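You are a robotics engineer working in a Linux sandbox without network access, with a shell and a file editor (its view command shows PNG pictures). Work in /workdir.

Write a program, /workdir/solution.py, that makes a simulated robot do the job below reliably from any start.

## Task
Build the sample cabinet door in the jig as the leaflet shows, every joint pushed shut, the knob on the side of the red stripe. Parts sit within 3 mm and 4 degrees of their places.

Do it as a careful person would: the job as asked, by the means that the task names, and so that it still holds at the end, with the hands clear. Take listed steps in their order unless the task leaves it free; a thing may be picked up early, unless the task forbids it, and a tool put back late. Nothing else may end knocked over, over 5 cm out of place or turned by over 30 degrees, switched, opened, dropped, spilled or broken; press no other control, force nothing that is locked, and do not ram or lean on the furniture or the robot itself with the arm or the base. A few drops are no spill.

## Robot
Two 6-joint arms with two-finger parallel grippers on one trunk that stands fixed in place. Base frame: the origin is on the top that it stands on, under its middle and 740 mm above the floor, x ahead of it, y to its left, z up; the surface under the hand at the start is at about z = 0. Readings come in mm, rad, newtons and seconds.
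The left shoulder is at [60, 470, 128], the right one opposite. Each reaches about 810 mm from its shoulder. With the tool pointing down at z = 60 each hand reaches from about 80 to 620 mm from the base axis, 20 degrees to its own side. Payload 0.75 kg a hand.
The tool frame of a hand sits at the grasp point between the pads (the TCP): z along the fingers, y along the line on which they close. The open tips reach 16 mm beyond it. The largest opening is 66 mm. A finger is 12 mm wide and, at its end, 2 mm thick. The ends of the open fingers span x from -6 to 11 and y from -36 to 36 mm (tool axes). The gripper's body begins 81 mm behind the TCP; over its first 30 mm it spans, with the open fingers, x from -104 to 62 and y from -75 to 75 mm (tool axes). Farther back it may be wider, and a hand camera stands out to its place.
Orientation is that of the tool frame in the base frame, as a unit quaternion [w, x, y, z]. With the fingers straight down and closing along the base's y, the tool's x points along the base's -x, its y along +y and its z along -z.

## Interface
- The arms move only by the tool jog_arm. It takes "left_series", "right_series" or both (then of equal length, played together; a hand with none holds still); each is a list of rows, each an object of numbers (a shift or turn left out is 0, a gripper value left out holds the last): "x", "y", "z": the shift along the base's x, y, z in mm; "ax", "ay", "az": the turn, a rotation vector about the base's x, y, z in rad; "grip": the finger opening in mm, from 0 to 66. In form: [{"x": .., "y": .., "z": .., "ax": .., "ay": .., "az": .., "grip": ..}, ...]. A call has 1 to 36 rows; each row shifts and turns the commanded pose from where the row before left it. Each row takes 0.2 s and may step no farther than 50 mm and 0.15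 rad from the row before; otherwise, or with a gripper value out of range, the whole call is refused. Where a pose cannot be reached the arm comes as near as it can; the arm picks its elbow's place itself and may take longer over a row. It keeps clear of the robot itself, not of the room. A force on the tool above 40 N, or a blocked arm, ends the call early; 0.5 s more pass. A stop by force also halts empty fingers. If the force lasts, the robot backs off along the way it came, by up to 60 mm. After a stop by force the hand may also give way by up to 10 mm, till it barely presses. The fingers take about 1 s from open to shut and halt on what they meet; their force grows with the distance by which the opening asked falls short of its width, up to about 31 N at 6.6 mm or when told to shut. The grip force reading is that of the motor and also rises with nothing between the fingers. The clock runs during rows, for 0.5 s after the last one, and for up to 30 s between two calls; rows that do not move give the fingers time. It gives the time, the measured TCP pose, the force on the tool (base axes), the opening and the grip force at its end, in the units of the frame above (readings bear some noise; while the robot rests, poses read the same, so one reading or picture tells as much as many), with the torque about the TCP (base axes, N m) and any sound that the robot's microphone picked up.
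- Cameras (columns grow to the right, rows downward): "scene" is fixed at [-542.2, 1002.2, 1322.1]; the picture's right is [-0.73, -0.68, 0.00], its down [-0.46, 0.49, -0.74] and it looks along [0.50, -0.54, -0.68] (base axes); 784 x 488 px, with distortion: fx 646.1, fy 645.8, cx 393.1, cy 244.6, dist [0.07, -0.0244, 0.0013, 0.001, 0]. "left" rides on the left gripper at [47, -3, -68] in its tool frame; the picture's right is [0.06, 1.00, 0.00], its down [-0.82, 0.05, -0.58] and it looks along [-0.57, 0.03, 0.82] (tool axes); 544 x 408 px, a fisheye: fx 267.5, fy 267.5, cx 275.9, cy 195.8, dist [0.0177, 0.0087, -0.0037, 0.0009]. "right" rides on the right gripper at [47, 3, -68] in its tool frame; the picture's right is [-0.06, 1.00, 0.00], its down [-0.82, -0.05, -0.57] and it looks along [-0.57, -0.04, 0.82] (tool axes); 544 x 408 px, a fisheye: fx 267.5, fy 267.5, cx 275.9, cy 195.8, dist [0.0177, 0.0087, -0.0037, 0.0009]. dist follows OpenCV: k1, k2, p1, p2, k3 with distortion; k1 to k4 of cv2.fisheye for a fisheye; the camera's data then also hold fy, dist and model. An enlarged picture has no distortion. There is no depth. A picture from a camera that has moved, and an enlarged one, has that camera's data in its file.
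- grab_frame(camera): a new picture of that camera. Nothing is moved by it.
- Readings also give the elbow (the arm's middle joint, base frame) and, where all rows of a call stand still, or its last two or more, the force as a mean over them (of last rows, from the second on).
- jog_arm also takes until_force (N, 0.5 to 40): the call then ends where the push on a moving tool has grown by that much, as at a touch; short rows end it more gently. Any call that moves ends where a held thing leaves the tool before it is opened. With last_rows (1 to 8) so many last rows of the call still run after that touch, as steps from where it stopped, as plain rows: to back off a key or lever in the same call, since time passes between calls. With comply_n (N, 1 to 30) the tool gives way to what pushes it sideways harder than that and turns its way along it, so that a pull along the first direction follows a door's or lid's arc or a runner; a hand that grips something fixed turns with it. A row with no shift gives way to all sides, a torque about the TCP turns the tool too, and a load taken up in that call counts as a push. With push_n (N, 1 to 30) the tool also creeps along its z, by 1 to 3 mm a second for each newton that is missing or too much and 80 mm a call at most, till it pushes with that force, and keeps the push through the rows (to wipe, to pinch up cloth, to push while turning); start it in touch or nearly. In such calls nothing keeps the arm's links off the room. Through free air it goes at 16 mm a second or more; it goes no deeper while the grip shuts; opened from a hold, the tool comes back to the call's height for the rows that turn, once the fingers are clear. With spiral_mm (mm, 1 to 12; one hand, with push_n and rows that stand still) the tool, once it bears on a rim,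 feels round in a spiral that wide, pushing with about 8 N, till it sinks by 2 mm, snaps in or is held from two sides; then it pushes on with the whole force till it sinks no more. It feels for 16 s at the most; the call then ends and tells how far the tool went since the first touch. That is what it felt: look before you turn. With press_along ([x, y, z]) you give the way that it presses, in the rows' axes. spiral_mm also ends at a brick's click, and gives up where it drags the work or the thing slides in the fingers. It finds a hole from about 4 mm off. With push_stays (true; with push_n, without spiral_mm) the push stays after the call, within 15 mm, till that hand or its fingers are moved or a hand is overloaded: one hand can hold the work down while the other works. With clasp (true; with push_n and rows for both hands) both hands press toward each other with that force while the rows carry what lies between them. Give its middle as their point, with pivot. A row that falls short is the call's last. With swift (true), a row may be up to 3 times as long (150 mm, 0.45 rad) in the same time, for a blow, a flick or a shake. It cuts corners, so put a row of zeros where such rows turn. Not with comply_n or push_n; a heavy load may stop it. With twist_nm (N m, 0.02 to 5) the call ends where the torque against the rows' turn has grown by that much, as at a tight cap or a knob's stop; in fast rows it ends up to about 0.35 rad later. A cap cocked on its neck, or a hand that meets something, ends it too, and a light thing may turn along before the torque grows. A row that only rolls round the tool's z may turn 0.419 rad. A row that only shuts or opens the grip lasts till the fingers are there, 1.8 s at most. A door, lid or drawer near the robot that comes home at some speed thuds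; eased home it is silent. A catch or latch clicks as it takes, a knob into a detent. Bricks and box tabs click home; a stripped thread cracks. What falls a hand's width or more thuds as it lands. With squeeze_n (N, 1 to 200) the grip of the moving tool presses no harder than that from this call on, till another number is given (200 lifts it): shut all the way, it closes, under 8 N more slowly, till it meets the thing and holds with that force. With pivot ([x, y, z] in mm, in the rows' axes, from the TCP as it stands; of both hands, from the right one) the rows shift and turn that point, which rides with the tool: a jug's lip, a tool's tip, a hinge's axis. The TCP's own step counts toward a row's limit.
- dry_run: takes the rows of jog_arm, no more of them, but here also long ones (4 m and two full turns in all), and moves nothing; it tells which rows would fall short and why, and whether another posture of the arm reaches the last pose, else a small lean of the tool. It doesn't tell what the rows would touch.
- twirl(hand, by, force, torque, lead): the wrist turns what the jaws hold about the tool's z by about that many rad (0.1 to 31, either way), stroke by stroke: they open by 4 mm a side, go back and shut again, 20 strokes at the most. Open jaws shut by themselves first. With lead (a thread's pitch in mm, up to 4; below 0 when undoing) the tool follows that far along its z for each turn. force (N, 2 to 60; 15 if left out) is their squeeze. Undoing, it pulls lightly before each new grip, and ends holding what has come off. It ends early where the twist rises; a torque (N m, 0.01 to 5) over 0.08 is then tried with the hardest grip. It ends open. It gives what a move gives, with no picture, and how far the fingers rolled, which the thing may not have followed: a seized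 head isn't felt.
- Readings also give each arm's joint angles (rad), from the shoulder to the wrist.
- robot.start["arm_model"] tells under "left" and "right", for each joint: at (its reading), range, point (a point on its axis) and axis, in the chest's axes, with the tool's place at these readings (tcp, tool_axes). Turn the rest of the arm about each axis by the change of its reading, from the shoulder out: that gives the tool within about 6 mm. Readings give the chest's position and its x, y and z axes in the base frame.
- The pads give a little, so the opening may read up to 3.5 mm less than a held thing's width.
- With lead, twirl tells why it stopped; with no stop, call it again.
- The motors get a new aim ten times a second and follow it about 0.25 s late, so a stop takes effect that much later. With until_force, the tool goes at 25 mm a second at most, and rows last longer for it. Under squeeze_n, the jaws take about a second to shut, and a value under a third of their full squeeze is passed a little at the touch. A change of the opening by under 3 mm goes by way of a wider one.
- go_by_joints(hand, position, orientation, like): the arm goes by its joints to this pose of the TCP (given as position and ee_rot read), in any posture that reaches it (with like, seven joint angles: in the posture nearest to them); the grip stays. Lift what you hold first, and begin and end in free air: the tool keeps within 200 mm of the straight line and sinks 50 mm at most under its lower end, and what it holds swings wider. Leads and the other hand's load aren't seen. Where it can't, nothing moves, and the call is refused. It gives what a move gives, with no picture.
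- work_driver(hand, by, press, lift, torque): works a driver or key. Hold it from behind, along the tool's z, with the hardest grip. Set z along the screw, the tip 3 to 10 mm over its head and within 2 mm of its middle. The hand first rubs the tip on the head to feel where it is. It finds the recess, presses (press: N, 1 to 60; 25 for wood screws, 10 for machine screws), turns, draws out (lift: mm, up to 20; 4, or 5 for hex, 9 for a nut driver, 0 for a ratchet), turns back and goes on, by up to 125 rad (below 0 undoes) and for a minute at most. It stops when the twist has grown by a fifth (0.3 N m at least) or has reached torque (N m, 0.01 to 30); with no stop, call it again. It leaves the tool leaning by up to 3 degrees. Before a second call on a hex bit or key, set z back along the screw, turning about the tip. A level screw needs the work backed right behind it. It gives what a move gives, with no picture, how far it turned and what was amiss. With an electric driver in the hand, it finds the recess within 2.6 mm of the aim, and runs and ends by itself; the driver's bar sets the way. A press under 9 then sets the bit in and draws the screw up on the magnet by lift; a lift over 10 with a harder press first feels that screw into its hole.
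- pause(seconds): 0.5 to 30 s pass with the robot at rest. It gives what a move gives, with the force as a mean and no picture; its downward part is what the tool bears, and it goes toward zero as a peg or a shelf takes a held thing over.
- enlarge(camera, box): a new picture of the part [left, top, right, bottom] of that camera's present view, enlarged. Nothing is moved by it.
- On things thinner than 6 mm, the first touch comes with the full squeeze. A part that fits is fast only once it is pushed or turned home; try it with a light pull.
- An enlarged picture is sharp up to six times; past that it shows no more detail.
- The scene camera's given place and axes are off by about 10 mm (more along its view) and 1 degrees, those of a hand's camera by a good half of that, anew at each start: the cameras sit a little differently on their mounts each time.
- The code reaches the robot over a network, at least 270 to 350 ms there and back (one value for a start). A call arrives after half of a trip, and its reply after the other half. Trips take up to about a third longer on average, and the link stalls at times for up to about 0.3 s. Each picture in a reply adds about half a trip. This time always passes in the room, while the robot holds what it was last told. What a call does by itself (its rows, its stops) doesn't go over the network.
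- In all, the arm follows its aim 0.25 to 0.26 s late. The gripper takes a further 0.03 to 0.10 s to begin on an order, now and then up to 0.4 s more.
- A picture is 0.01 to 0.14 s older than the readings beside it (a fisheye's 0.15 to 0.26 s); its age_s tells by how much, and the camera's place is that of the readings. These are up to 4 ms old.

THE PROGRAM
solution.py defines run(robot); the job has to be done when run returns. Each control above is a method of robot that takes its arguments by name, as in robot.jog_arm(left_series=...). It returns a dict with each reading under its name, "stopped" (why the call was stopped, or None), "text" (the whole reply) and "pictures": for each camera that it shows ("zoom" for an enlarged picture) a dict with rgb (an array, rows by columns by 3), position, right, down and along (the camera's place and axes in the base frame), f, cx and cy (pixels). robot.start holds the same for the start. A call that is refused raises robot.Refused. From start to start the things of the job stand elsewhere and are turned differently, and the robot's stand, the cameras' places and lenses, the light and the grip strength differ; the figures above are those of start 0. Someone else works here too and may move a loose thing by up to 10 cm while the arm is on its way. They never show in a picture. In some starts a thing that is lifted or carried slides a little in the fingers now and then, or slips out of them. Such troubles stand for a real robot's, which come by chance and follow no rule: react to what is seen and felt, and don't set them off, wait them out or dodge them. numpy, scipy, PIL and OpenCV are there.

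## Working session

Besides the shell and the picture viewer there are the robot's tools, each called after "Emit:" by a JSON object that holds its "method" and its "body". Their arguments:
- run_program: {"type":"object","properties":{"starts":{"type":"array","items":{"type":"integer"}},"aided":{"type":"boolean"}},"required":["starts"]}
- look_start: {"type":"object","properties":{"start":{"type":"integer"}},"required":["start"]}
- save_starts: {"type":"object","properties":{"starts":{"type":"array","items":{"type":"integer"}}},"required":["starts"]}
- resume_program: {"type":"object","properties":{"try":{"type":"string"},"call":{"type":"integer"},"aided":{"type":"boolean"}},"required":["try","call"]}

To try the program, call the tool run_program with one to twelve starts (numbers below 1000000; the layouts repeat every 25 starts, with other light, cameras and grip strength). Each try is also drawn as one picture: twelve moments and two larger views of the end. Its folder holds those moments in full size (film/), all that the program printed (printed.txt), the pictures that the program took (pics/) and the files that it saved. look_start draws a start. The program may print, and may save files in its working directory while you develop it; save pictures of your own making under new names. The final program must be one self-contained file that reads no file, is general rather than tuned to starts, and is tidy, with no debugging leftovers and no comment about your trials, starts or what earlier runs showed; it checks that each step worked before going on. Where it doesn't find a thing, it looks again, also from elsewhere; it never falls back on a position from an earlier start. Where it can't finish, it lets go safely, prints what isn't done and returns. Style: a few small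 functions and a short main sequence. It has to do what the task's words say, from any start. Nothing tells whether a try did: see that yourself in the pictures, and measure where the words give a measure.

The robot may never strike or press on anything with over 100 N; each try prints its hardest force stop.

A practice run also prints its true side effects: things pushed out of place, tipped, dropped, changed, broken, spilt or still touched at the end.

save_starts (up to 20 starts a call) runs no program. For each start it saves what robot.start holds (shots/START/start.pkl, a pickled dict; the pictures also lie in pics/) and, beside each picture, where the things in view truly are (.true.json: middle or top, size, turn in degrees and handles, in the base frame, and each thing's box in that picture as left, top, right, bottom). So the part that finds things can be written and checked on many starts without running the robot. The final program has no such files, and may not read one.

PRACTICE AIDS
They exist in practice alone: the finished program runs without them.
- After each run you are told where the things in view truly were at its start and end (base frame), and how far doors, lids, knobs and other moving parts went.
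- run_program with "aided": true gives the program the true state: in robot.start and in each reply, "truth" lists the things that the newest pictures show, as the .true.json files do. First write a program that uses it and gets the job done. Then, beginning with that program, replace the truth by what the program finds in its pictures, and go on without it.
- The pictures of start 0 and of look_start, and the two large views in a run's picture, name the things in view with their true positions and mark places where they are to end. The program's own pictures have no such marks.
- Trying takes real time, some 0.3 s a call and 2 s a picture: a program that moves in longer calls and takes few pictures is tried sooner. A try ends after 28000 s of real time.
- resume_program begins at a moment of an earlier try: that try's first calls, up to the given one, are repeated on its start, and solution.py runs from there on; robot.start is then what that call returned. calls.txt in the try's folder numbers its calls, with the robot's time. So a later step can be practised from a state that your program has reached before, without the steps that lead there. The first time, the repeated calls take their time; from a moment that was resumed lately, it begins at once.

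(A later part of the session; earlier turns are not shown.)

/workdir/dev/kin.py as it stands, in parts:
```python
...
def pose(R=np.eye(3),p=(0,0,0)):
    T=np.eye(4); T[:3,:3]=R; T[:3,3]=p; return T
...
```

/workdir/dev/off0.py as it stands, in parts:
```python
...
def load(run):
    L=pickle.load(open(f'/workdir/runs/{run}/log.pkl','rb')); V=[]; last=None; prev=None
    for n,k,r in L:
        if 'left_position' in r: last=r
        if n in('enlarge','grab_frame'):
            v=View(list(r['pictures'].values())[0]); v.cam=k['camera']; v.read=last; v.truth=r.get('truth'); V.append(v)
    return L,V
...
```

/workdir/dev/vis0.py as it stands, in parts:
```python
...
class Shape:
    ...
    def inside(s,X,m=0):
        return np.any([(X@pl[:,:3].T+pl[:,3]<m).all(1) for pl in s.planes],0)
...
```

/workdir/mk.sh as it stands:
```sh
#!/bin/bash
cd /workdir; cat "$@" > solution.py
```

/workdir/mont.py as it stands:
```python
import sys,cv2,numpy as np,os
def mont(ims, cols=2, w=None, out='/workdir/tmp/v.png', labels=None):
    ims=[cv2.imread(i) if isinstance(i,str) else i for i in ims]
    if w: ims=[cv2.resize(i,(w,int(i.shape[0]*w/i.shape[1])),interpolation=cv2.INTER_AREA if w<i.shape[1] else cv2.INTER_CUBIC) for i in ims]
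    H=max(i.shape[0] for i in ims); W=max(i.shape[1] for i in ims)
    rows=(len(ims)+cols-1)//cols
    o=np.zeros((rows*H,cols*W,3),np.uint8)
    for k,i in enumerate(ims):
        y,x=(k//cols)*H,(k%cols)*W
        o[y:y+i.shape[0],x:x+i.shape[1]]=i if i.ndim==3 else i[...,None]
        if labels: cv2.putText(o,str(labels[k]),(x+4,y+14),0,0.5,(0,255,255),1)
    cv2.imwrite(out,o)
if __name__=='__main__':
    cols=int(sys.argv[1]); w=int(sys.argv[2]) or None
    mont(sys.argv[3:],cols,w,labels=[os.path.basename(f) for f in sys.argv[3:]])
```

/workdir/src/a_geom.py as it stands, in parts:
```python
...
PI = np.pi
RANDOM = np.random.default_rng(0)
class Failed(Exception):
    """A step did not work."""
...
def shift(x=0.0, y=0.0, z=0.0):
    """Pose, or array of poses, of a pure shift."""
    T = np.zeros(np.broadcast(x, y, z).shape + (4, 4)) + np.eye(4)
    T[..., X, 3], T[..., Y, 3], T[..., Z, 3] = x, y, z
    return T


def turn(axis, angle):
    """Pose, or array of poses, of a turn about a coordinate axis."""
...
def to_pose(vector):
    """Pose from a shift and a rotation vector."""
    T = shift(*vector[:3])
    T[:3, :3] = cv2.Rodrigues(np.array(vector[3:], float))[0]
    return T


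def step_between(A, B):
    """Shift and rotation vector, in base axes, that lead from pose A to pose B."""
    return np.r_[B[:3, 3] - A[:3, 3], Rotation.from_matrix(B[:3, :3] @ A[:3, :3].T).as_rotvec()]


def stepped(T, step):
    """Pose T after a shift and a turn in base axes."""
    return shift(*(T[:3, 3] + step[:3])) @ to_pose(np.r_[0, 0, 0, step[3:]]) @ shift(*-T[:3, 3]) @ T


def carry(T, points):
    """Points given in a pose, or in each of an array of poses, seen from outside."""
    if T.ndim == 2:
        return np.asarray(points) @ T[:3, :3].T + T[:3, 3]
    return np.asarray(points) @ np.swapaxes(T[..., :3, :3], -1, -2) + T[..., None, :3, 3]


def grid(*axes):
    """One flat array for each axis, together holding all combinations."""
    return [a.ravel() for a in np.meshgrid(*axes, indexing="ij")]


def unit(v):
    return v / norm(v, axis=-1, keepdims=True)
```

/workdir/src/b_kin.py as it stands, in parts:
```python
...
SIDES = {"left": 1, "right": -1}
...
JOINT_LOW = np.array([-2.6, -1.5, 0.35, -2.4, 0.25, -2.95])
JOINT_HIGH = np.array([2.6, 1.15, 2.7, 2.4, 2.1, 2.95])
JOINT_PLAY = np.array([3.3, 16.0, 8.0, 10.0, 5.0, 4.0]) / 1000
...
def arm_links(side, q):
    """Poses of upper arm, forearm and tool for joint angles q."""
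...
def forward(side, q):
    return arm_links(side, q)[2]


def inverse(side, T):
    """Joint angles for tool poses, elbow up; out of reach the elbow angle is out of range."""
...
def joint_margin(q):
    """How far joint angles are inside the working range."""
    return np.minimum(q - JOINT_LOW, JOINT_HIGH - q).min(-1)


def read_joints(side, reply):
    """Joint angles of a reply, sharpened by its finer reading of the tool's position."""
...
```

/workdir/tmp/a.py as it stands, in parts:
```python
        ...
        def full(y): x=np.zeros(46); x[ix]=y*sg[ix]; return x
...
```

View /workdir/tmp/v1.png

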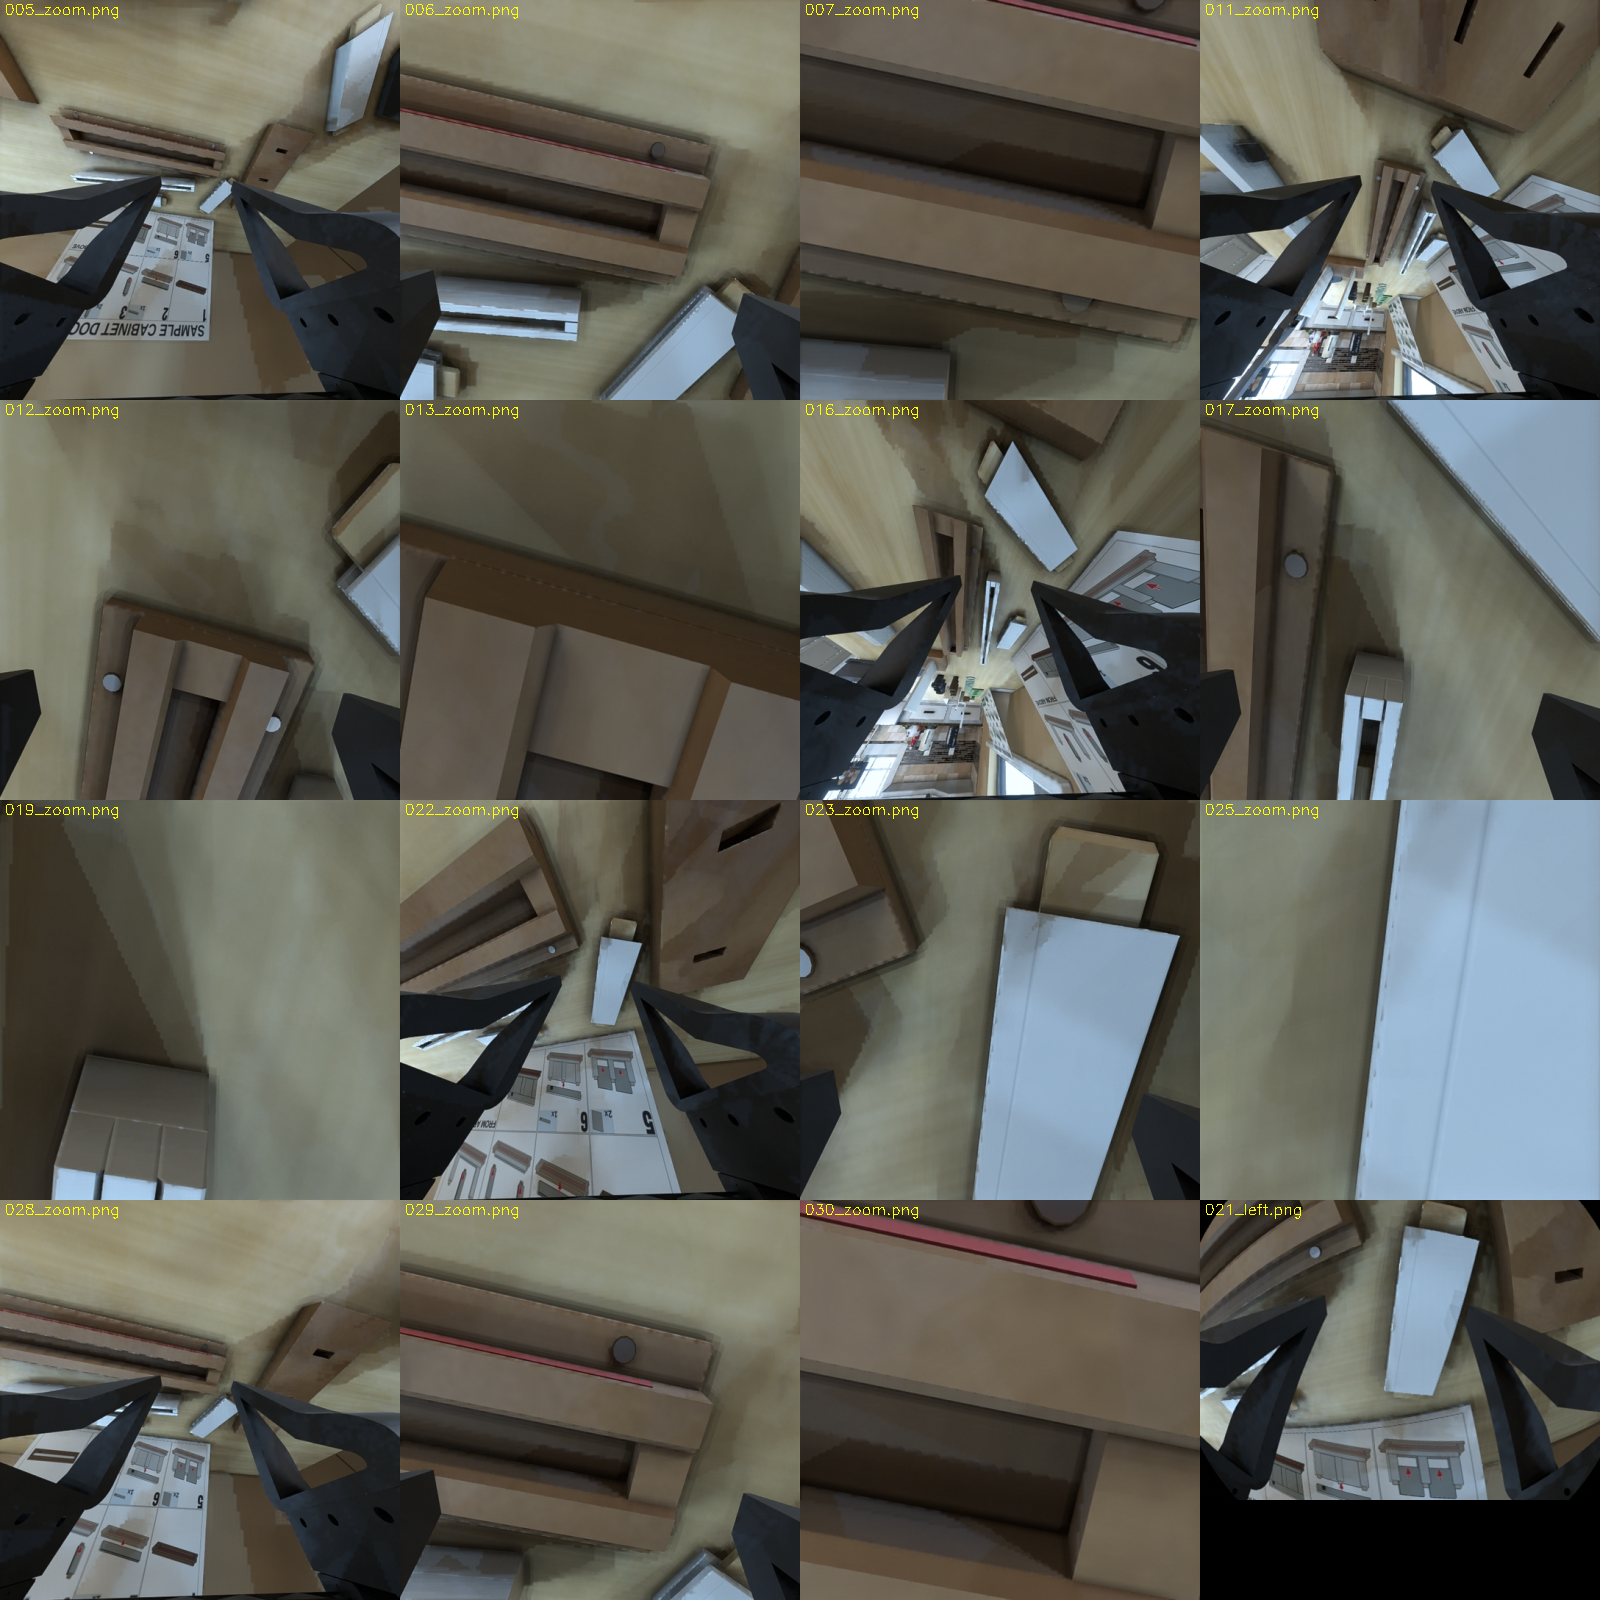

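View /workdir/tmp/v2.png

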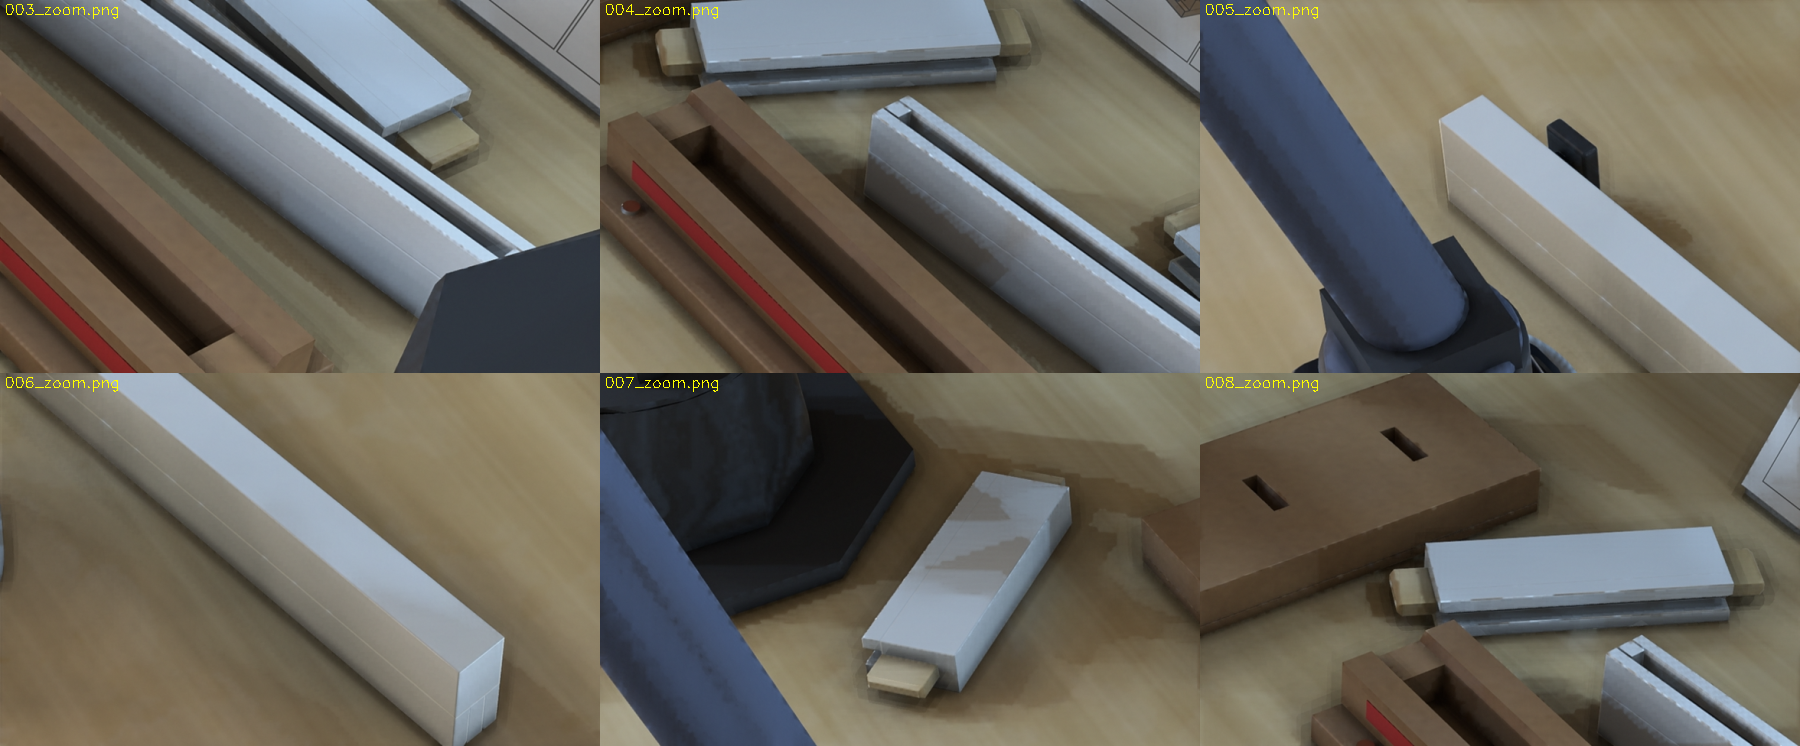

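```bash
cd /workdir && ls runs/007_start2/pics/*.png | head -20; python3 mont.py 4 400 shots/3/pics/000_left.png shots/7/pics/000_right.png runs/006_start2/pics/00{4,6}_zoom.png $(ls runs/007_start2/pics/*zoom.png | head -4) shots/{4,12,14,21}/pics/000_scene.png; cat runs/007_start2/pics/$(ls runs/007_start2/pics | grep zoom.json | head -1)
```

```text
runs/007_start2/pics/000_left.png
runs/007_start2/pics/000_right.png
runs/007_start2/pics/000_scene.png
runs/007_start2/pics/006_zoom.png
runs/007_start2/pics/010_zoom.png
runs/007_start2/pics/013_zoom.png
runs/007_start2/pics/017_zoom.png
runs/007_start2/pics/020_zoom.png
runs/007_start2/pics/025_zoom.png
runs/007_start2/pics/029_zoom.png
{"position": [337.3, 559.0, 192.0], "right": [-0.0629, 0.998, 0.0077], "down": [0.9882, 0.0611, 0.1405], "along": [0.1397, 0.0164, -0.99], "f": 250.4, "cx": 273.8, "cy": 214.8, "age_s": 0.186}[ WARN:0@0.020] global loadsave.cpp:275 findDecoder imread_('runs/006_start2/pics/004_zoom.png'): can't open/read file: check file path/integrity
[ WARN:0@0.020] global loadsave.cpp:275 findDecoder imread_('runs/006_start2/pics/006_zoom.png'): can't open/read file: check file path/integrity
Traceback (most recent call last):
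  File "/workdir/mont.py", line 15, in <module>
    mont(sys.argv[3:],cols,w,labels=[os.path.basename(f) for f in sys.argv[3:]])
    ~~~~^^^^^^^^^^^^^^^^^^^^^^^^^^^^^^^^^^^^^^^^^^^^^^^^^^^^^^^^^^^^^^^^^^^^^^^^
  File "/workdir/mont.py", line 4, in mont
    if w: ims=[cv2.resize(i,(w,int(i.shape[0]*w/i.shape[1])),interpolation=cv2.INTER_AREA if w<i.shape[1] else cv2.INTER_CUBIC) for i in ims]
                                   ^^^^^^^
AttributeError: 'NoneType' object has no attribute 'shape'
```

View /workdir/tmp/v.png

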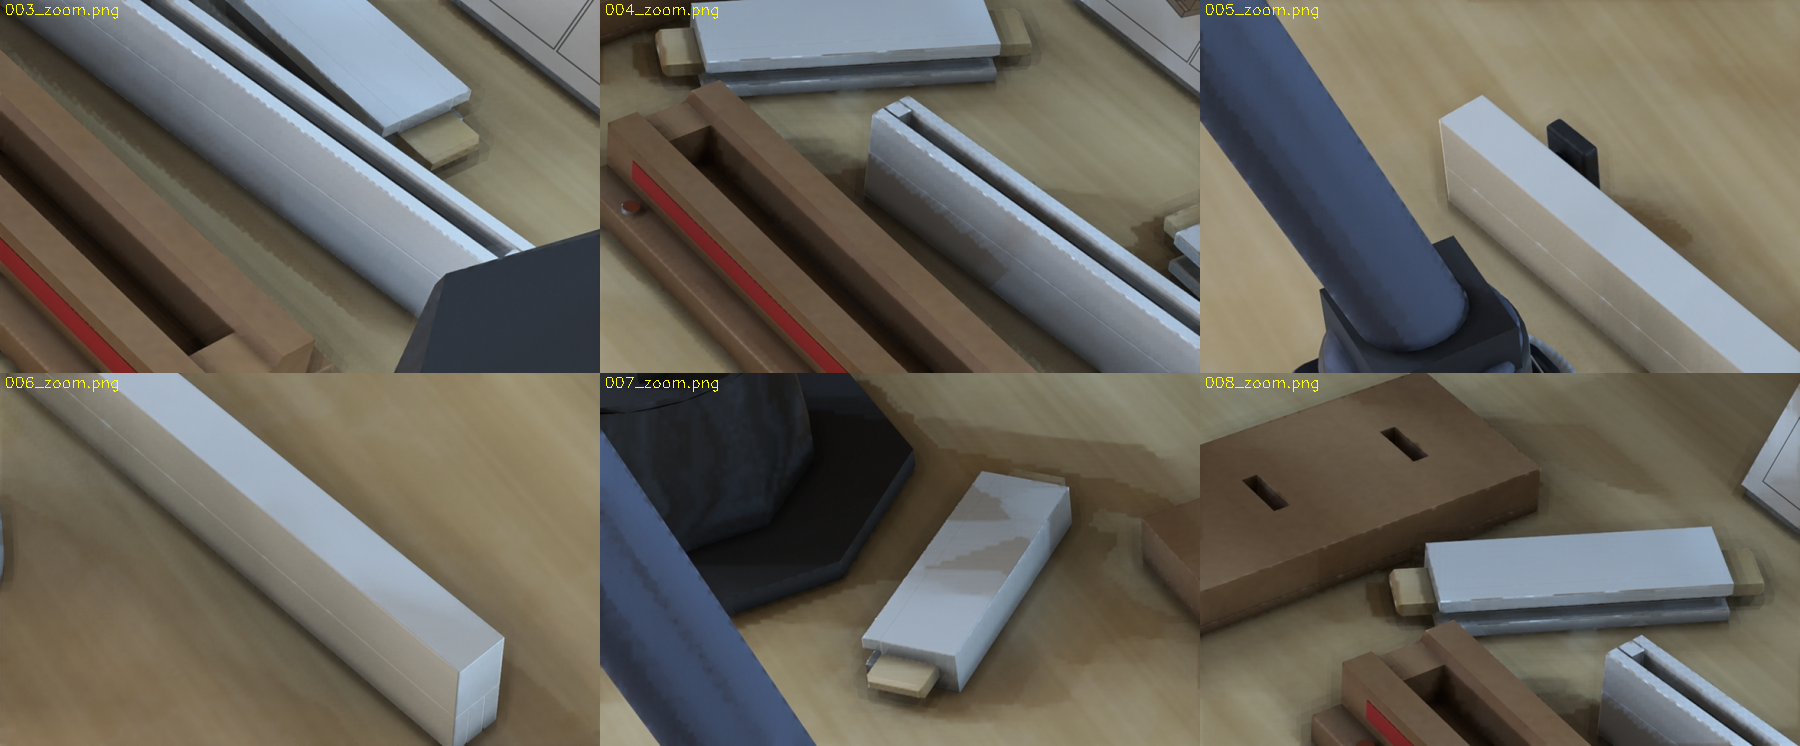

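```bash
cd /workdir && python3 mont.py 4 400 shots/3/pics/000_left.png shots/7/pics/000_right.png $(ls runs/006_start2/pics/*zoom.png | head -2) $(ls runs/007_start2/pics/*zoom.png | head -4) shots/{4,12,14,21}/pics/000_scene.png
```

```text
(no output)
```

View /workdir/tmp/v.png

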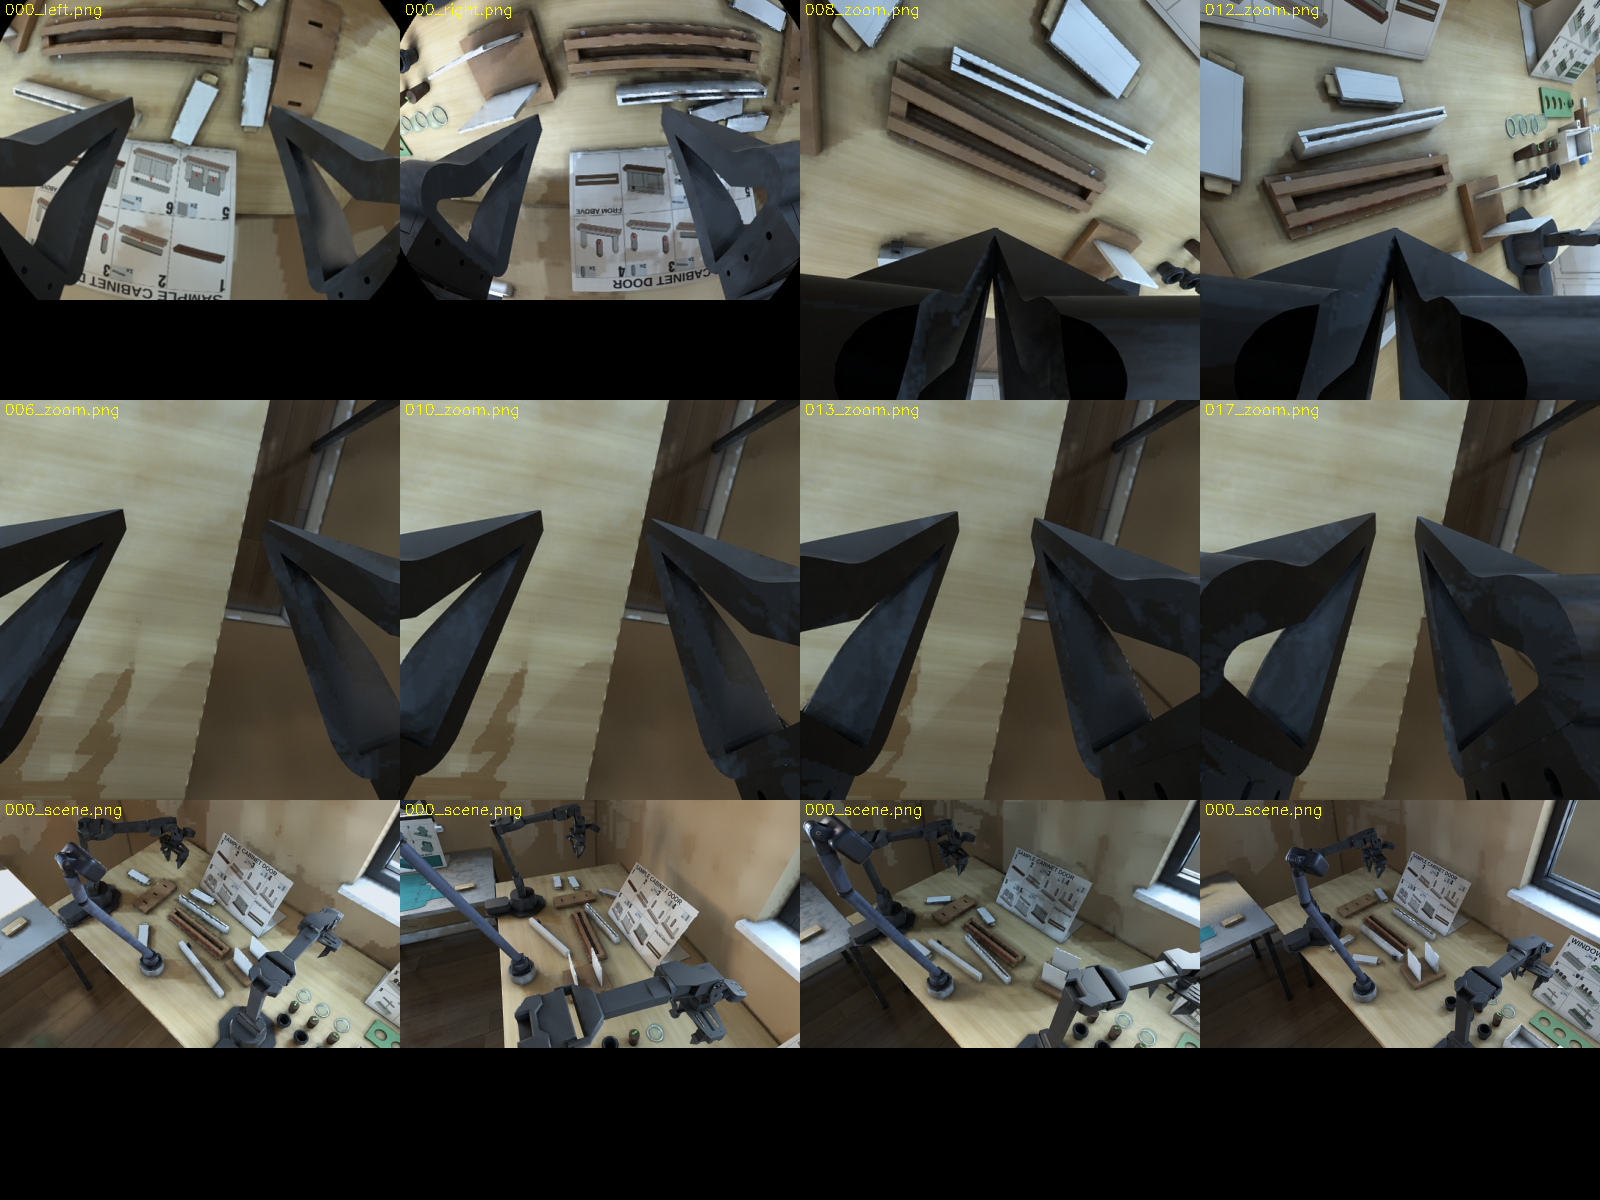

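```bash
cd /workdir && cat > src/c_shapes.py <<'E'


# ---------------------------------------------------------------- shapes

def box(x, y, z):
    """Corners of a box; a single number stands for a span about zero."""
    return np.transpose(grid(*[(-a, a) if np.isscalar(a) else a for a in (x, y, z)])).astype(float)


def prism(half_length, outline):
    """Corners of a bar along x with the given y-z outline."""
    return np.array([[x, y, z] for x in (-half_length, half_length) for y, z in outline], float)


def mirrored(solid, axis):
    return [solid, solid * (1 - 2 * np.eye(3)[axis])]


class Shape:
    """A union of convex solids: their face planes, and short pieces of all edges."""

    def __init__(self, *solids):
        hulls = [ConvexHull(corners) for corners in solids]
        self.planes = np.array([np.resize(np.unique(h.equations.round(5) + 0.0, axis=0), (7, 4))
                                for h in hulls])
        self.corners = np.vstack(solids)
        self.edges = np.vstack([pieces for hull in hulls for pieces in self.creases(hull)])
        low, high = self.corners.min(0), self.corners.max(0)
        spots = grid(*[np.linspace(a + min(9, (b - a) / 2), b - min(9, (b - a) / 2), 1 + int((b - a) / 24))
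                       for a, b in zip(low, high)])
        self.balls = np.column_stack(spots + [np.full(len(spots[0]), 12.0)])

    def creases(self, hull):
        """Middles and half spans of the pieces of one solid's edges that the union has too."""
        for i, k in np.ndindex(hull.neighbors.shape):
            j = hull.neighbors[i, k]
            m, n = hull.equations[[i, j], :3]
            if j > i and m @ n < 0.999:
                a, b = hull.points[np.delete(hull.simplices[i], k)]
                count = int(np.ceil(1.7 * norm(b - a) ** 0.5))
                middles = a + (np.arange(count)[:, None] + 0.5) / count * (b - a)
                u, v = unit(m + n) / 20, unit(m - n) / 20
                buried = sum(distance(self.planes, middles + d) < 0 for d in (u, -u, v, -v))
                pieces = np.stack([middles, np.tile((b - a) / count / 2, (count, 1))], 1)
                yield pieces[(distance(self.planes, middles + u) > 0) == (buried < 2)]


def distance(planes, points):
    """Least distance of points from convex solids; negative inside."""
    heights = np.tensordot(planes[..., :3], points, (-1, -1)).T + planes[..., 3].T
    return heights.max(-2).min(-1).T


def hidden(planes, eye, points):
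    """Whether a convex solid lies between the eye and each point."""
    start = (planes[..., :3] @ eye + planes[..., 3] + 0.03)[..., None]
    rate = planes[..., :3] @ (points - eye).T + 1e-9
    enter = np.where(rate < 0, -start / rate, 0).max(1)
    leave = np.where(rate > 0, -start / rate, 1).min(1)
    return (np.maximum(enter, 0) < np.minimum(leave, 1)).any(0)


class Body:
    """A thing with a shape and a pose."""

    def __init__(self, name, shape, pose):
        self.name, self.shape, self.pose = name, shape, pose

    @property
    def planes(self):
        return self.shape.planes @ inv(self.pose)

    @property
    def corners(self):
        return carry(self.pose, self.shape.corners)


# Parts are described as they stand in the door: x along the stiles, y through the door, z up.
GROOVE = 3.4
STILE_SOLIDS = [box(150, 9.5, (-20, 12)), *mirrored(box(150, (GROOVE, 9.5), (12, 20)), Y),
                *mirrored(box((142, 150), GROOVE, (12, 20)), X)]
PLAIN_STILE = Shape(*STILE_SOLIDS)
KNOB_STILE = Shape(*[solid * [1, 1, -1] for solid in STILE_SOLIDS])
RAIL = Shape(box(20, 9.5, 60), box(12, 3, 76))
PANEL = Shape(box(52, 3, 66.5))
JIG = Shape(box(166, 40, (0, 8.5)), *mirrored(box((150.5, 166), 9.6, (8.5, 28.3)), X),
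            *mirrored(prism(166, [(9.6, 8.5), (26.3, 8.5), (26.3, 32.3), (12.1, 32.3), (9.6, 28.3)]), Y))
RAIL_HOLDER = Shape(box(110, 45, (0, 23)))
PANEL_HOLDER = Shape(box(68, 80, (0, 25)))
FINGER_SOLIDS = [np.vstack([box((-0.5, 9.7), (0, 1.2), [15.65]), box((-14.1, 16.9), (3.8, 18.7), [-22])]),
                 np.vstack([box((-14.1, 16.9), (3.8, 18.7), [-22]), box((-28, 24), (7.6, 60), [-60])])]
FINGERS = [Shape(*[solid * [1, sign, 1] for solid in FINGER_SOLIDS]) for sign in (1, -1)]
ROOM = Body("room", Shape(box(2000, 2000, (-100, 0)), box((720, 900), 2000, 2000), box(45, 45, 1000)),
            np.eye(4))

# Balls (x, y, z, radius) that fill the robot.
FINGER_BALLS = np.array([
    [1.6, 1.2, 13.5, 2.2], [7.6, 1.2, 13.5, 2.2], [0, 3.4, 6, 3.8], [7.8, 3.4, 6, 3.8], [-1.5, 6.4, -4, 5.6],
    [7.8, 6.4, -4, 5.6], [-4, 10.5, -17, 8], [8, 10.5, -17, 8], [-7, 18, -35, 14], [6, 18, -35, 14],
    [0, 27, -60, 22]])
HAND_BALLS = np.array([[0, y, -98, 26] for y in (-55, -20, 20, 55)] + [
    [50, 0, -79, 21], [40, 0, -110, 26], [-72, 0, -108, 34], [0, 0, -135, 42], [0, 0, -170, 42]])
FOREARM_BALLS = np.array([[0, 0, z, 42] for z in (0, 60, 120, 180, 240, 300)])
UPPER_ARM_BALLS = np.array([[0, 0, z, 48] for z in (75, 150, 225, 300)])


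def carry_balls(T, balls):
    middles = carry(T, balls[:, :3])
    return np.concatenate([middles, np.broadcast_to(balls[:, 3:], middles.shape[:-1] + (1,))], -1)


def hand_balls(opening):
    finger = FINGER_BALLS + [0, opening / 2, 0, 0]
    return np.vstack([finger, finger * [1, -1, 1, 1], HAND_BALLS])


def gap_to_solids(balls, planes):
    return (distance(planes, balls[..., :3]) - balls[..., 3]).min(-1)


def gap_to_balls(balls, others):
    a, b = balls[..., :3], others[..., :3]
    squares = (a * a).sum(-1)[..., None] + (b * b).sum(-1)[..., None, :] - 2 * a @ np.swapaxes(b, -1, -2)
    return (np.sqrt(abs(squares)) - balls[..., 3:] - others[..., None, :, 3]).min((-1, -2))
E
cat > src/d_arm.py <<'E'


# ---------------------------------------------------------------- one arm

ROW_KEYS = ("x", "y", "z", "ax", "ay", "az")
ROW_LIMIT = np.array([49.0, 0.148])


def picture_pose(picture):
    T = shift(*picture["position"])
    T[:3, :3] = Rotation.from_matrix(np.transpose([picture[k] for k in ("right", "down", "along")])).as_matrix()
    return T


def row_steps(poses):
    """The steps along a chain of poses, and their sizes as shares of the longest row."""
    steps = np.array([step_between(a, b) for a, b in zip(poses, poses[1:])])
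    return steps, (norm(steps.reshape(-1, 2, 3), axis=2) / ROW_LIMIT).max(1)


class Arm:
    """One arm: its readings, its calibration and what it holds."""

    def __init__(self, robot, side):
        self.robot, self.side = robot, side
        self.error = np.zeros(15)       # joint offsets, shift of the base, offset of the camera
        self.finger_offset = np.eye(4)
        self.lag = np.zeros(6)          # how far each joint's command leads its reading
        self.load = self.grasp = None   # the part held, and the tool's pose in that part
        self.read(robot.start)
        self.lens = robot.start["pictures"][side]
        self.mount = inv(forward(side, self.q)) @ picture_pose(self.lens)

    def read(self, reply):
        self.q, self.opening = read_joints(self.side, reply), reply[self.side + "_opening"]
        if self.load:
            self.load.pose = self.tool() @ inv(self.grasp)

    def tool(self, q=None):
        """True pose of the fingers' frame at joint readings q."""
        q = self.q if q is None else q
        return shift(*self.error[6:9]) @ forward(self.side, q + self.error[:6]) @ self.finger_offset

    def eye(self):
        """Pose of the camera in the fingers' frame."""
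        return inv(self.finger_offset) @ self.mount @ to_pose(self.error[9:])

    def solve(self, T):
        """Joint readings at which the fingers' frame truly has pose T."""
        return inverse(self.side, shift(*-self.error[6:9]) @ T @ inv(self.finger_offset)) - self.error[:6]

    def fingers(self):
        return [Body("finger", shape, self.tool() @ shift(y=sign * self.opening / 2))
                for sign, shape in zip((1, -1), FINGERS)]

    def balls(self, q=None, opening=None):
        upper, fore, _ = arm_links(self.side, self.q if q is None else q)
        hand = hand_balls(self.opening if opening is None else opening)
        return np.concatenate([carry_balls(upper, UPPER_ARM_BALLS), carry_balls(fore, FOREARM_BALLS),
                               carry_balls(self.tool(q), hand)], -2)

    def jog(self, rows, **options):
        reply = self.robot.jog_arm(**{self.side + "_series": rows}, **options)
        self.read(reply)
        return reply

    def grip(self, opening):
        self.jog([{"grip": float(opening)}, {}])

    def follow(self, path, **options):
        """Run through joint angles, one a row, leading each joint by its play. Returns why it stopped."""
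        aims, last = [self.q + self.lag], self.q
        for q in path:
            aims.append(q + np.clip(aims[-1] - last + 30 * (q - last), -JOINT_PLAY, JOINT_PLAY))
            last = q
        rows = []
        for step, size in zip(*row_steps(forward(self.side, np.array(aims)))):
            rows += [dict(zip(ROW_KEYS, map(float, step / (1 + int(size)))))] * (1 + int(size))
        for first in range(0, len(rows), 36):
            stopped = self.jog(rows[first:first + 36], **options)["stopped"]
            if stopped:
                break
        self.lag = np.clip(aims[-1] - self.q, -JOINT_PLAY, JOINT_PLAY)
        return stopped

    def sweep(self, waypoints):
        """Go through joint angles on straight legs that begin and end gently."""
        path = []
        for a, b in zip([self.q] + waypoints, waypoints):
            size = 8 * row_steps(forward(self.side, np.linspace(a, b, 9)))[1].max()
            t = np.linspace(0, 1, 2 + int(size / 0.72))[1:, None]
            path += list(a + (b - a) * (t / 2 + (1 - np.cos(PI * t)) / 4))
        return self.follow(path)

    def slide(self, T, row=12.0, **options):
        """Take the tool to pose T in a straight line, `row` mm a row. Returns why it stopped."""
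        start = self.tool()
        step = step_between(start, T)
        count = 1 + int(max(norm(step[:3]), 300 * norm(step[3:])) / row)
        path = self.solve(np.array([stepped(start, step * (k + 1) / count) for k in range(count)]))
        if joint_margin(path).min() < -0.2:
            raise Failed("the %s hand cannot reach that far" % self.side)
        return self.follow(path, **options)
E
cat > dev/p5.py <<'E'


class Cell:
    def __init__(s, robot):
        s.robot=robot; s.arms=[Arm(robot,h) for h in SIDES]
        s.bodies=[ROOM, Body('unknown', Shape(box((0,700),(-1000,700),(0,140)), prism(400,[(0,0),(-200,0),(-200,290),(-150,290)])@turn(Z,PI/2)[:3,:3].T+[470,0,0]), np.eye(4))]
    def other(s,arm): return s.arms[arm is s.arms[0]]
    def clearance(s,arm,q):
        b=arm.balls(q)
        return np.minimum(gap_to_solids(b,np.vstack([o.planes for o in s.bodies])),gap_to_balls(b,s.other(arm).balls()))
    def route(s,arm,goal):
        need=min(25,*(s.clearance(arm,np.array([arm.q,goal]))-2))
        for scale in np.linspace(0,1,200):
            vias=[] if scale==0 else list(np.clip(np.array([arm.q,goal])+scale*RANDOM.normal([0,-.5,0,0,0,0],.6,(2,6)),JOINT_LOW,JOINT_HIGH))
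            w=[arm.q]+vias+[goal]
            if s.clearance(arm,np.vstack([np.linspace(a,b,2+int(abs(b-a).max()/.06)) for a,b in zip(w,w[1:])])).min()>need: return w[1:]
def view_q(arm,target,dist,az,el,roll):
    T=shift(*target)@turn(Z,az)@turn(Y,PI/2-el)@shift(z=dist)@turn(X,PI)@turn(Z,roll)@turn(X,-0.33)
    return arm.solve(T@inv(arm.eye()))
E
cat > tmp/t1.py <<'E'
import pickle,time
for f in ('src/a_geom','src/b_kin','src/c_shapes','src/d_arm','dev/p5'): exec(open(f'/workdir/{f}.py').read())
np.set_printoptions(precision=2,suppress=True,linewidth=180)
class R: start=pickle.load(open('/workdir/shots/2/start.pkl','rb'))
c=Cell(R); print([len(s.edges) for s in(PLAIN_STILE,RAIL,JIG,PANEL)],[len(s.balls) for s in(PLAIN_STILE,RAIL,PANEL)])
a=c.arms[0]; c.arms[1].q=np.array([-0.2,-.5,1.5,0,1.5,0])
print(a.eye())
for tgt in ((310,130,20),(310,-70,20),(400,450,10),(120,250,10),(200,580,10)):
  for dist in (350,450):
    az,el,roll=grid(np.radians(np.arange(0,360,30)),np.radians([50,65,80]),np.radians(np.arange(0,360,30)))
    q=view_q(a,tgt,dist,az,el,roll); t=time.time(); ok=(joint_margin(q)>0.05)&(c.clearance(a,q)>25)
    print(tgt,dist,ok.sum(),round(time.time()-t,2),{e:sorted(set(np.degrees(az[ok&(abs(np.degrees(el)-e)<1)]).round().astype(int).tolist())) for e in(50,65,80)})
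for s in range(25):
    st=pickle.load(open(f'/workdir/shots/{s}/start.pkl','rb')); print(s,st['left_position'],st['right_position'],read_joints('left',st)[3:],read_joints('right',st)[3:])
E
python3 tmp/t1.py
```

```text
[402, 292, 710, 172] [26, 14, 30]
[[  0.06  -0.82  -0.57  47.78]
 [  1.     0.05   0.04  -1.6 ]
 [ -0.    -0.57   0.82 -68.83]
 [  0.     0.     0.     1.  ]]
(310, 130, 20) 350 0 0.01 {50: [], 65: [], 80: []}
(310, 130, 20) 450 0 0.01 {50: [], 65: [], 80: []}
(310, -70, 20) 350 0 0.01 {50: [], 65: [], 80: []}
(310, -70, 20) 450 0 0.01 {50: [], 65: [], 80: []}
(400, 450, 10) 350 0 0.01 {50: [], 65: [], 80: []}
(400, 450, 10) 450 0 0.01 {50: [], 65: [], 80: []}
(120, 250, 10) 350 0 0.01 {50: [], 65: [], 80: []}
(120, 250, 10) 450 0 0.01 {50: [], 65: [], 80: []}
(200, 580, 10) 350 0 0.01 {50: [], 65: [], 80: []}
(200, 580, 10) 450 0 0.01 {50: [], 65: [], 80: []}
0 [355.5, 220.2, 221.0] [287.8, -35.8, 248.7] [-0.    1.58 -0.7 ] [0.   1.92 1.09]
1 [346.9, 72.7, 242.8] [306.3, -178.7, 277.0] [ 0.    1.89 -0.94] [0.   1.77 0.87]
2 [339.0, 103.3, 220.9] [324.4, -142.8, 256.5] [ 0.    1.7  -0.92] [-0.    1.75  0.89]
3 [336.2, 112.3, 254.9] [367.5, -199.5, 221.2] [-0.    1.81 -0.91] [0.   1.61 0.72]
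4 [355.4, 220.6, 221.6] [395.9, -470.0, 216.7] [-0.    1.58 -0.7 ] [-0.    1.53 -0.  ]
5 [348.4, 231.9, 221.5] [281.5, -67.0, 269.3] [-0.    1.57 -0.69] [0.   1.89 1.07]
6 [295.1, 297.0, 332.6] [289.4, -14.4, 220.1] [-0.    1.91 -0.63] [-0.    1.87  1.1 ]
7 [337.4, 109.2, 247.4] [299.1, -189.1, 258.7] [-0.    1.79 -0.91] [0.   1.69 0.86]
8 [330.1, 129.9, 253.9] [267.4, -113.3, 277.9] [-0.    1.76 -0.9 ] [0.   1.82 1.04]
9 [312.7, 278.7, 319.0] [285.0, -54.7, 257.1] [ 0.    1.87 -0.65] [-0.    1.88  1.07]
10 [427.1, 305.7, 220.7] [349.6, -57.5, 219.2] [-0.    1.6  -0.42] [0.   1.84 0.96]
11 [352.3, 226.4, 222.3] [340.4, -98.0, 252.6] [ 0.    1.58 -0.69] [0.   1.84 0.92]
12 [365.7, 445.8, 271.7] [396.1, -469.6, 204.7] [ 0.    1.71 -0.08] [-0.    1.49 -0.  ]
13 [362.6, 209.5, 220.7] [273.2, -96.2, 220.6] [ 0.    1.6  -0.71] [0.   1.64 1.05]
14 [318.0, 272.2, 279.9] [384.1, -635.1, 207.2] [-0.    1.74 -0.65] [-0.    1.55 -0.47]
15 [318.0, 157.2, 278.5] [348.3, -66.0, 219.2] [-0.    1.81 -0.88] [-0.    1.8   0.95]
16 [329.2, 131.2, 253.4] [333.0, -119.8, 220.3] [-0.    1.76 -0.9 ] [-0.    1.66  0.91]
17 [299.5, 189.9, 290.8] [348.3, -63.6, 219.6] [ 0.    1.81 -0.86] [0.   1.82 0.95]
18 [320.0, 152.1, 221.2] [331.9, -123.7, 221.5] [-0.    1.61 -0.88] [0.   1.66 0.9 ]
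19 [324.9, 141.4, 221.3] [354.7, -222.0, 221.9] [-0.    1.63 -0.89] [-0.    1.58  0.7 ]
20 [349.3, 59.7, 219.1] [308.4, -282.4, 324.3] [ 0.    1.83 -0.96] [0.   1.89 0.64]
21 [342.9, 356.9, 302.2] [395.8, -469.4, 204.5] [ 0.    1.81 -0.38] [0.   1.49 0.  ]
22 [320.8, 150.3, 247.0] [396.3, -470.8, 240.6] [ 0.    1.7  -0.89] [-0.    1.61 -0.  ]
23 [342.0, 92.5, 220.3] [308.0, -174.8, 258.2] [-0.    1.73 -0.93] [-0.    1.71  0.87]
24 [322.0, 148.1, 221.0] [385.9, -387.5, 204.6] [ 0.    1.62 -0.89] [-0.    1.49  0.25]
```

```bash
cd /workdir && sed -i 's/for z in (75, 150, 225, 300)/for z in (150, 225, 300)/' src/c_shapes.py && sed -i '/^for s in range(25)/,$d' tmp/t1.py && python3 tmp/t1.py
```

```text
[402, 292, 710, 172] [26, 14, 30]
[[  0.06  -0.82  -0.57  47.78]
 [  1.     0.05   0.04  -1.6 ]
 [ -0.    -0.57   0.82 -68.83]
 [  0.     0.     0.     1.  ]]
(310, 130, 20) 350 198 0.01 {50: [30, 60, 90, 120, 150, 180], 65: [0, 30, 60, 90, 120, 150, 180, 210, 240], 80: [0, 30, 60, 90, 120, 150, 180, 210, 240, 270, 300, 330]}
(310, 130, 20) 450 114 0.01 {50: [60, 90, 120, 150, 180], 65: [60, 90, 120, 150, 180], 80: [30, 60, 90, 120, 150, 180, 210]}
(310, -70, 20) 350 76 0.01 {50: [60, 90, 120, 150], 65: [60, 90, 120, 150, 180], 80: [60, 90, 120, 150, 180]}
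(310, -70, 20) 450 46 0.01 {50: [60, 90, 120], 65: [60, 90, 120, 150], 80: []}
(400, 450, 10) 350 258 0.01 {50: [60, 90, 120, 150, 180, 210, 240, 270, 300], 65: [30, 60, 90, 120, 150, 180, 210, 240, 270, 300, 330], 80: [0, 30, 60, 90, 120, 150, 180, 210, 240, 270, 300, 330]}
(400, 450, 10) 450 133 0.01 {50: [90, 120, 150, 180, 210, 240], 65: [90, 120, 150, 180, 210, 240, 270], 80: [30, 60, 90, 120, 150, 180, 210, 240, 270, 300, 330]}
(120, 250, 10) 350 250 0.01 {50: [0, 30, 60, 90, 150, 180, 210, 330], 65: [0, 30, 60, 90, 120, 150, 180, 210, 240, 270, 300, 330], 80: [0, 30, 60, 90, 120, 150, 180, 210, 240, 270, 300, 330]}
(120, 250, 10) 450 59 0.01 {50: [30, 60, 180], 65: [0, 30, 60, 90, 120, 150, 180, 210], 80: [0, 30, 60, 90, 120, 150, 180, 210, 240, 270, 300, 330]}
(200, 580, 10) 350 261 0.01 {50: [0, 30, 60, 90, 120, 150, 180, 240, 270, 300, 330], 65: [0, 30, 60, 90, 120, 150, 180, 210, 240, 270, 300, 330], 80: [0, 30, 60, 90, 120, 150, 180, 210, 240, 270, 300, 330]}
(200, 580, 10) 450 25 0.01 {50: [], 65: [150, 300], 80: [0, 30, 60, 90, 120, 150, 180, 240, 270, 300, 330]}
```

```bash
cd /workdir && df -h . | tail -1 && cat > dev/harn.py <<'E'
import pickle, cv2, time
LOG=[]
def strip(r): return dict(r,pictures={k:dict(p,rgb=None) for k,p in (r.get('pictures') or {}).items()})
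class Rec:
    def __init__(s,robot): s.r=robot; s.start=robot.start; s.Refused=robot.Refused; LOG.append(('start',{},strip(robot.start)))
    def __getattr__(s,n):
        def f(**k):
            out=getattr(s.r,n)(**k); LOG.append((n,k,strip(out))); return out
        return f
def dump(): pickle.dump(LOG,open('log.pkl','wb'))
E
cat >> dev/p5.py <<'E'
SURVEY={'left':[(310,40,100,60,450,1.5),(310,60,160,60,400,-1.3),(310,60,50,60,400,0),(450,200,150,70,420,2.5),(450,480,170,70,420,0),(220,560,0,80,400,-2.5),(100,230,30,75,400,-1),(130,50,60,70,420,0.5)],
'right':[(310,20,-100,60,450,-1.5),(310,0,-150,60,400,1.3),(310,0,-60,60,400,0),(430,-150,-150,70,420,-2.5),(330,-330,180,70,400,0),(150,-150,-45,70,420,2.5)]}
def run(robot):
    robot=Rec(robot); c=Cell(robot); np.set_printoptions(precision=1,suppress=True,linewidth=200); out=open('out.txt','w')
    def go(a,q):
        w=c.route(a,q)
        if w is None: print('no route',a.side,q); return False
        st=a.sweep(w); print(a.side,len(w),st,(a.q-q)*1000,file=out)
        if st: print(st)
        return True
    try:
        for a in c.arms: go(a,np.array([-.3*SIDES[a.side],-.6,1.7,0,1.5,0]))
        for a in c.arms:
            for i,(x,y,a0,e0,d0,r0) in enumerate(SURVEY[a.side]):
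                az,el,d,roll=grid(np.radians(a0+np.arange(-30,31,10)),np.radians(e0+np.arange(-10,11,5)),d0+np.arange(-60,1,20),np.radians(np.arange(0,360,15)))
                q=view_q(a,(x,y,20),d,az,el,roll); ok=(joint_margin(q)>0.05)&(c.clearance(a,q)>25)
                cost=abs(az-np.radians(a0))+2*abs(el-np.radians(e0))+(d0-d)/100+abs(q[:,5]-r0)*.5+~ok*100; k=cost.argmin()
                if not ok[k] or not go(a,q[k]): print('skip',a.side,i); continue
                if i==0:
                    robot.enlarge(camera=a.side,box=[90,40,460,408]); a.grip(20); robot.enlarge(camera=a.side,box=[130,40,420,330]); a.grip(0)
                    for n in range(6):
                        t=q[k]+RANDOM.normal(0,.004,6)
                        for m in range(3): a.follow([t]); print('fine',m,(a.q-t)*1000,file=out)
                robot.enlarge(camera=a.side,box=[80,0,470,390]); robot.enlarge(camera=a.side,box=[160,0,390,230])
            go(a,np.array([-.3*SIDES[a.side],-.6,1.7,0,1.5,0]))
    finally: dump()
E
./mk.sh src/{a_geom,b_kin,c_shapes,d_arm}.py dev/harn.py dev/p5.py
```

```text
/dev/vda        252G  1.7G   80G   3% /
```

Emit:
{"method": "run_program", "body": {"starts": [25], "aided": true}}

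```text
start 25: the program ran to its end; ended at 166 s after 91 calls; force stops 0; side effects: none; picture: runs/008_start25/film.png
truly, at the start (base frame, mm): plain stile middle [397.0, 73.0, 20.0], turned -96.0 degrees; knob stile middle [219.0, 100.0, 20.0], turned -94.0 degrees; end rail middle [104.0, 180.0, 10.0], turned -177.0 degrees; end rail middle [377.0, 357.0, 27.0], turned -140.0 degrees; middle rail middle [479.0, 205.0, 10.0], turned -14.0 degrees; door panel middle [309.0, -170.0, 72.0], turned -108.0 degrees; door panel middle [395.0, -198.0, 72.0], turned -108.0 degrees; panel holder middle [354.0, -185.0, 13.0], turned -108.0 degrees; rail holder middle [325.0, 420.0, 12.0], turned -90.0 degrees; door leaflet middle [614.0, 130.0, 133.0], turned -90.0 degrees; seedling plug middle [305.0, -389.0, 33.0], turned 10.0 degrees; plant basket middle [225.0, -389.0, 25.0], turned -90.0 degrees; dome middle [385.0, -389.0, 18.0], turned 180.0 degrees
truly, at the end (base frame, mm): plain stile middle [397.0, 73.0, 20.0], turned -96.0 degrees; knob stile middle [219.0, 100.0, 20.0], turned -94.0 degrees; end rail middle [104.0, 180.0, 10.0], turned -177.0 degrees; end rail middle [377.0, 357.0, 27.0], turned -140.0 degrees; middle rail middle [479.0, 205.0, 10.0], turned -14.0 degrees; door panel middle [309.0, -170.0, 72.0], turned -108.0 degrees; door panel middle [395.0, -198.0, 72.0], turned -108.0 degrees; seedling plug middle [305.0, -389.0, 33.0], turned 10.0 degrees; seedling plug middle [305.0, -472.0, 33.0], turned -40.0 degrees; plant basket middle [225.0, -389.0, 25.0], turned -90.0 degrees; rail holder middle [325.0, 420.0, 12.0], turned -90.0 degrees; plant basket middle [225.0, -472.0, 25.0], turned -90.0 degrees; dome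 middle [385.0, -389.0, 18.0], turned 180.0 degrees; dome middle [385.0, -472.0, 18.0], turned 180.0 degrees; seedling plug middle [305.0, -555.0, 33.0], turned -90.0 degrees; plant basket middle [225.0, -555.0, 25.0], turned -90.0 degrees
```

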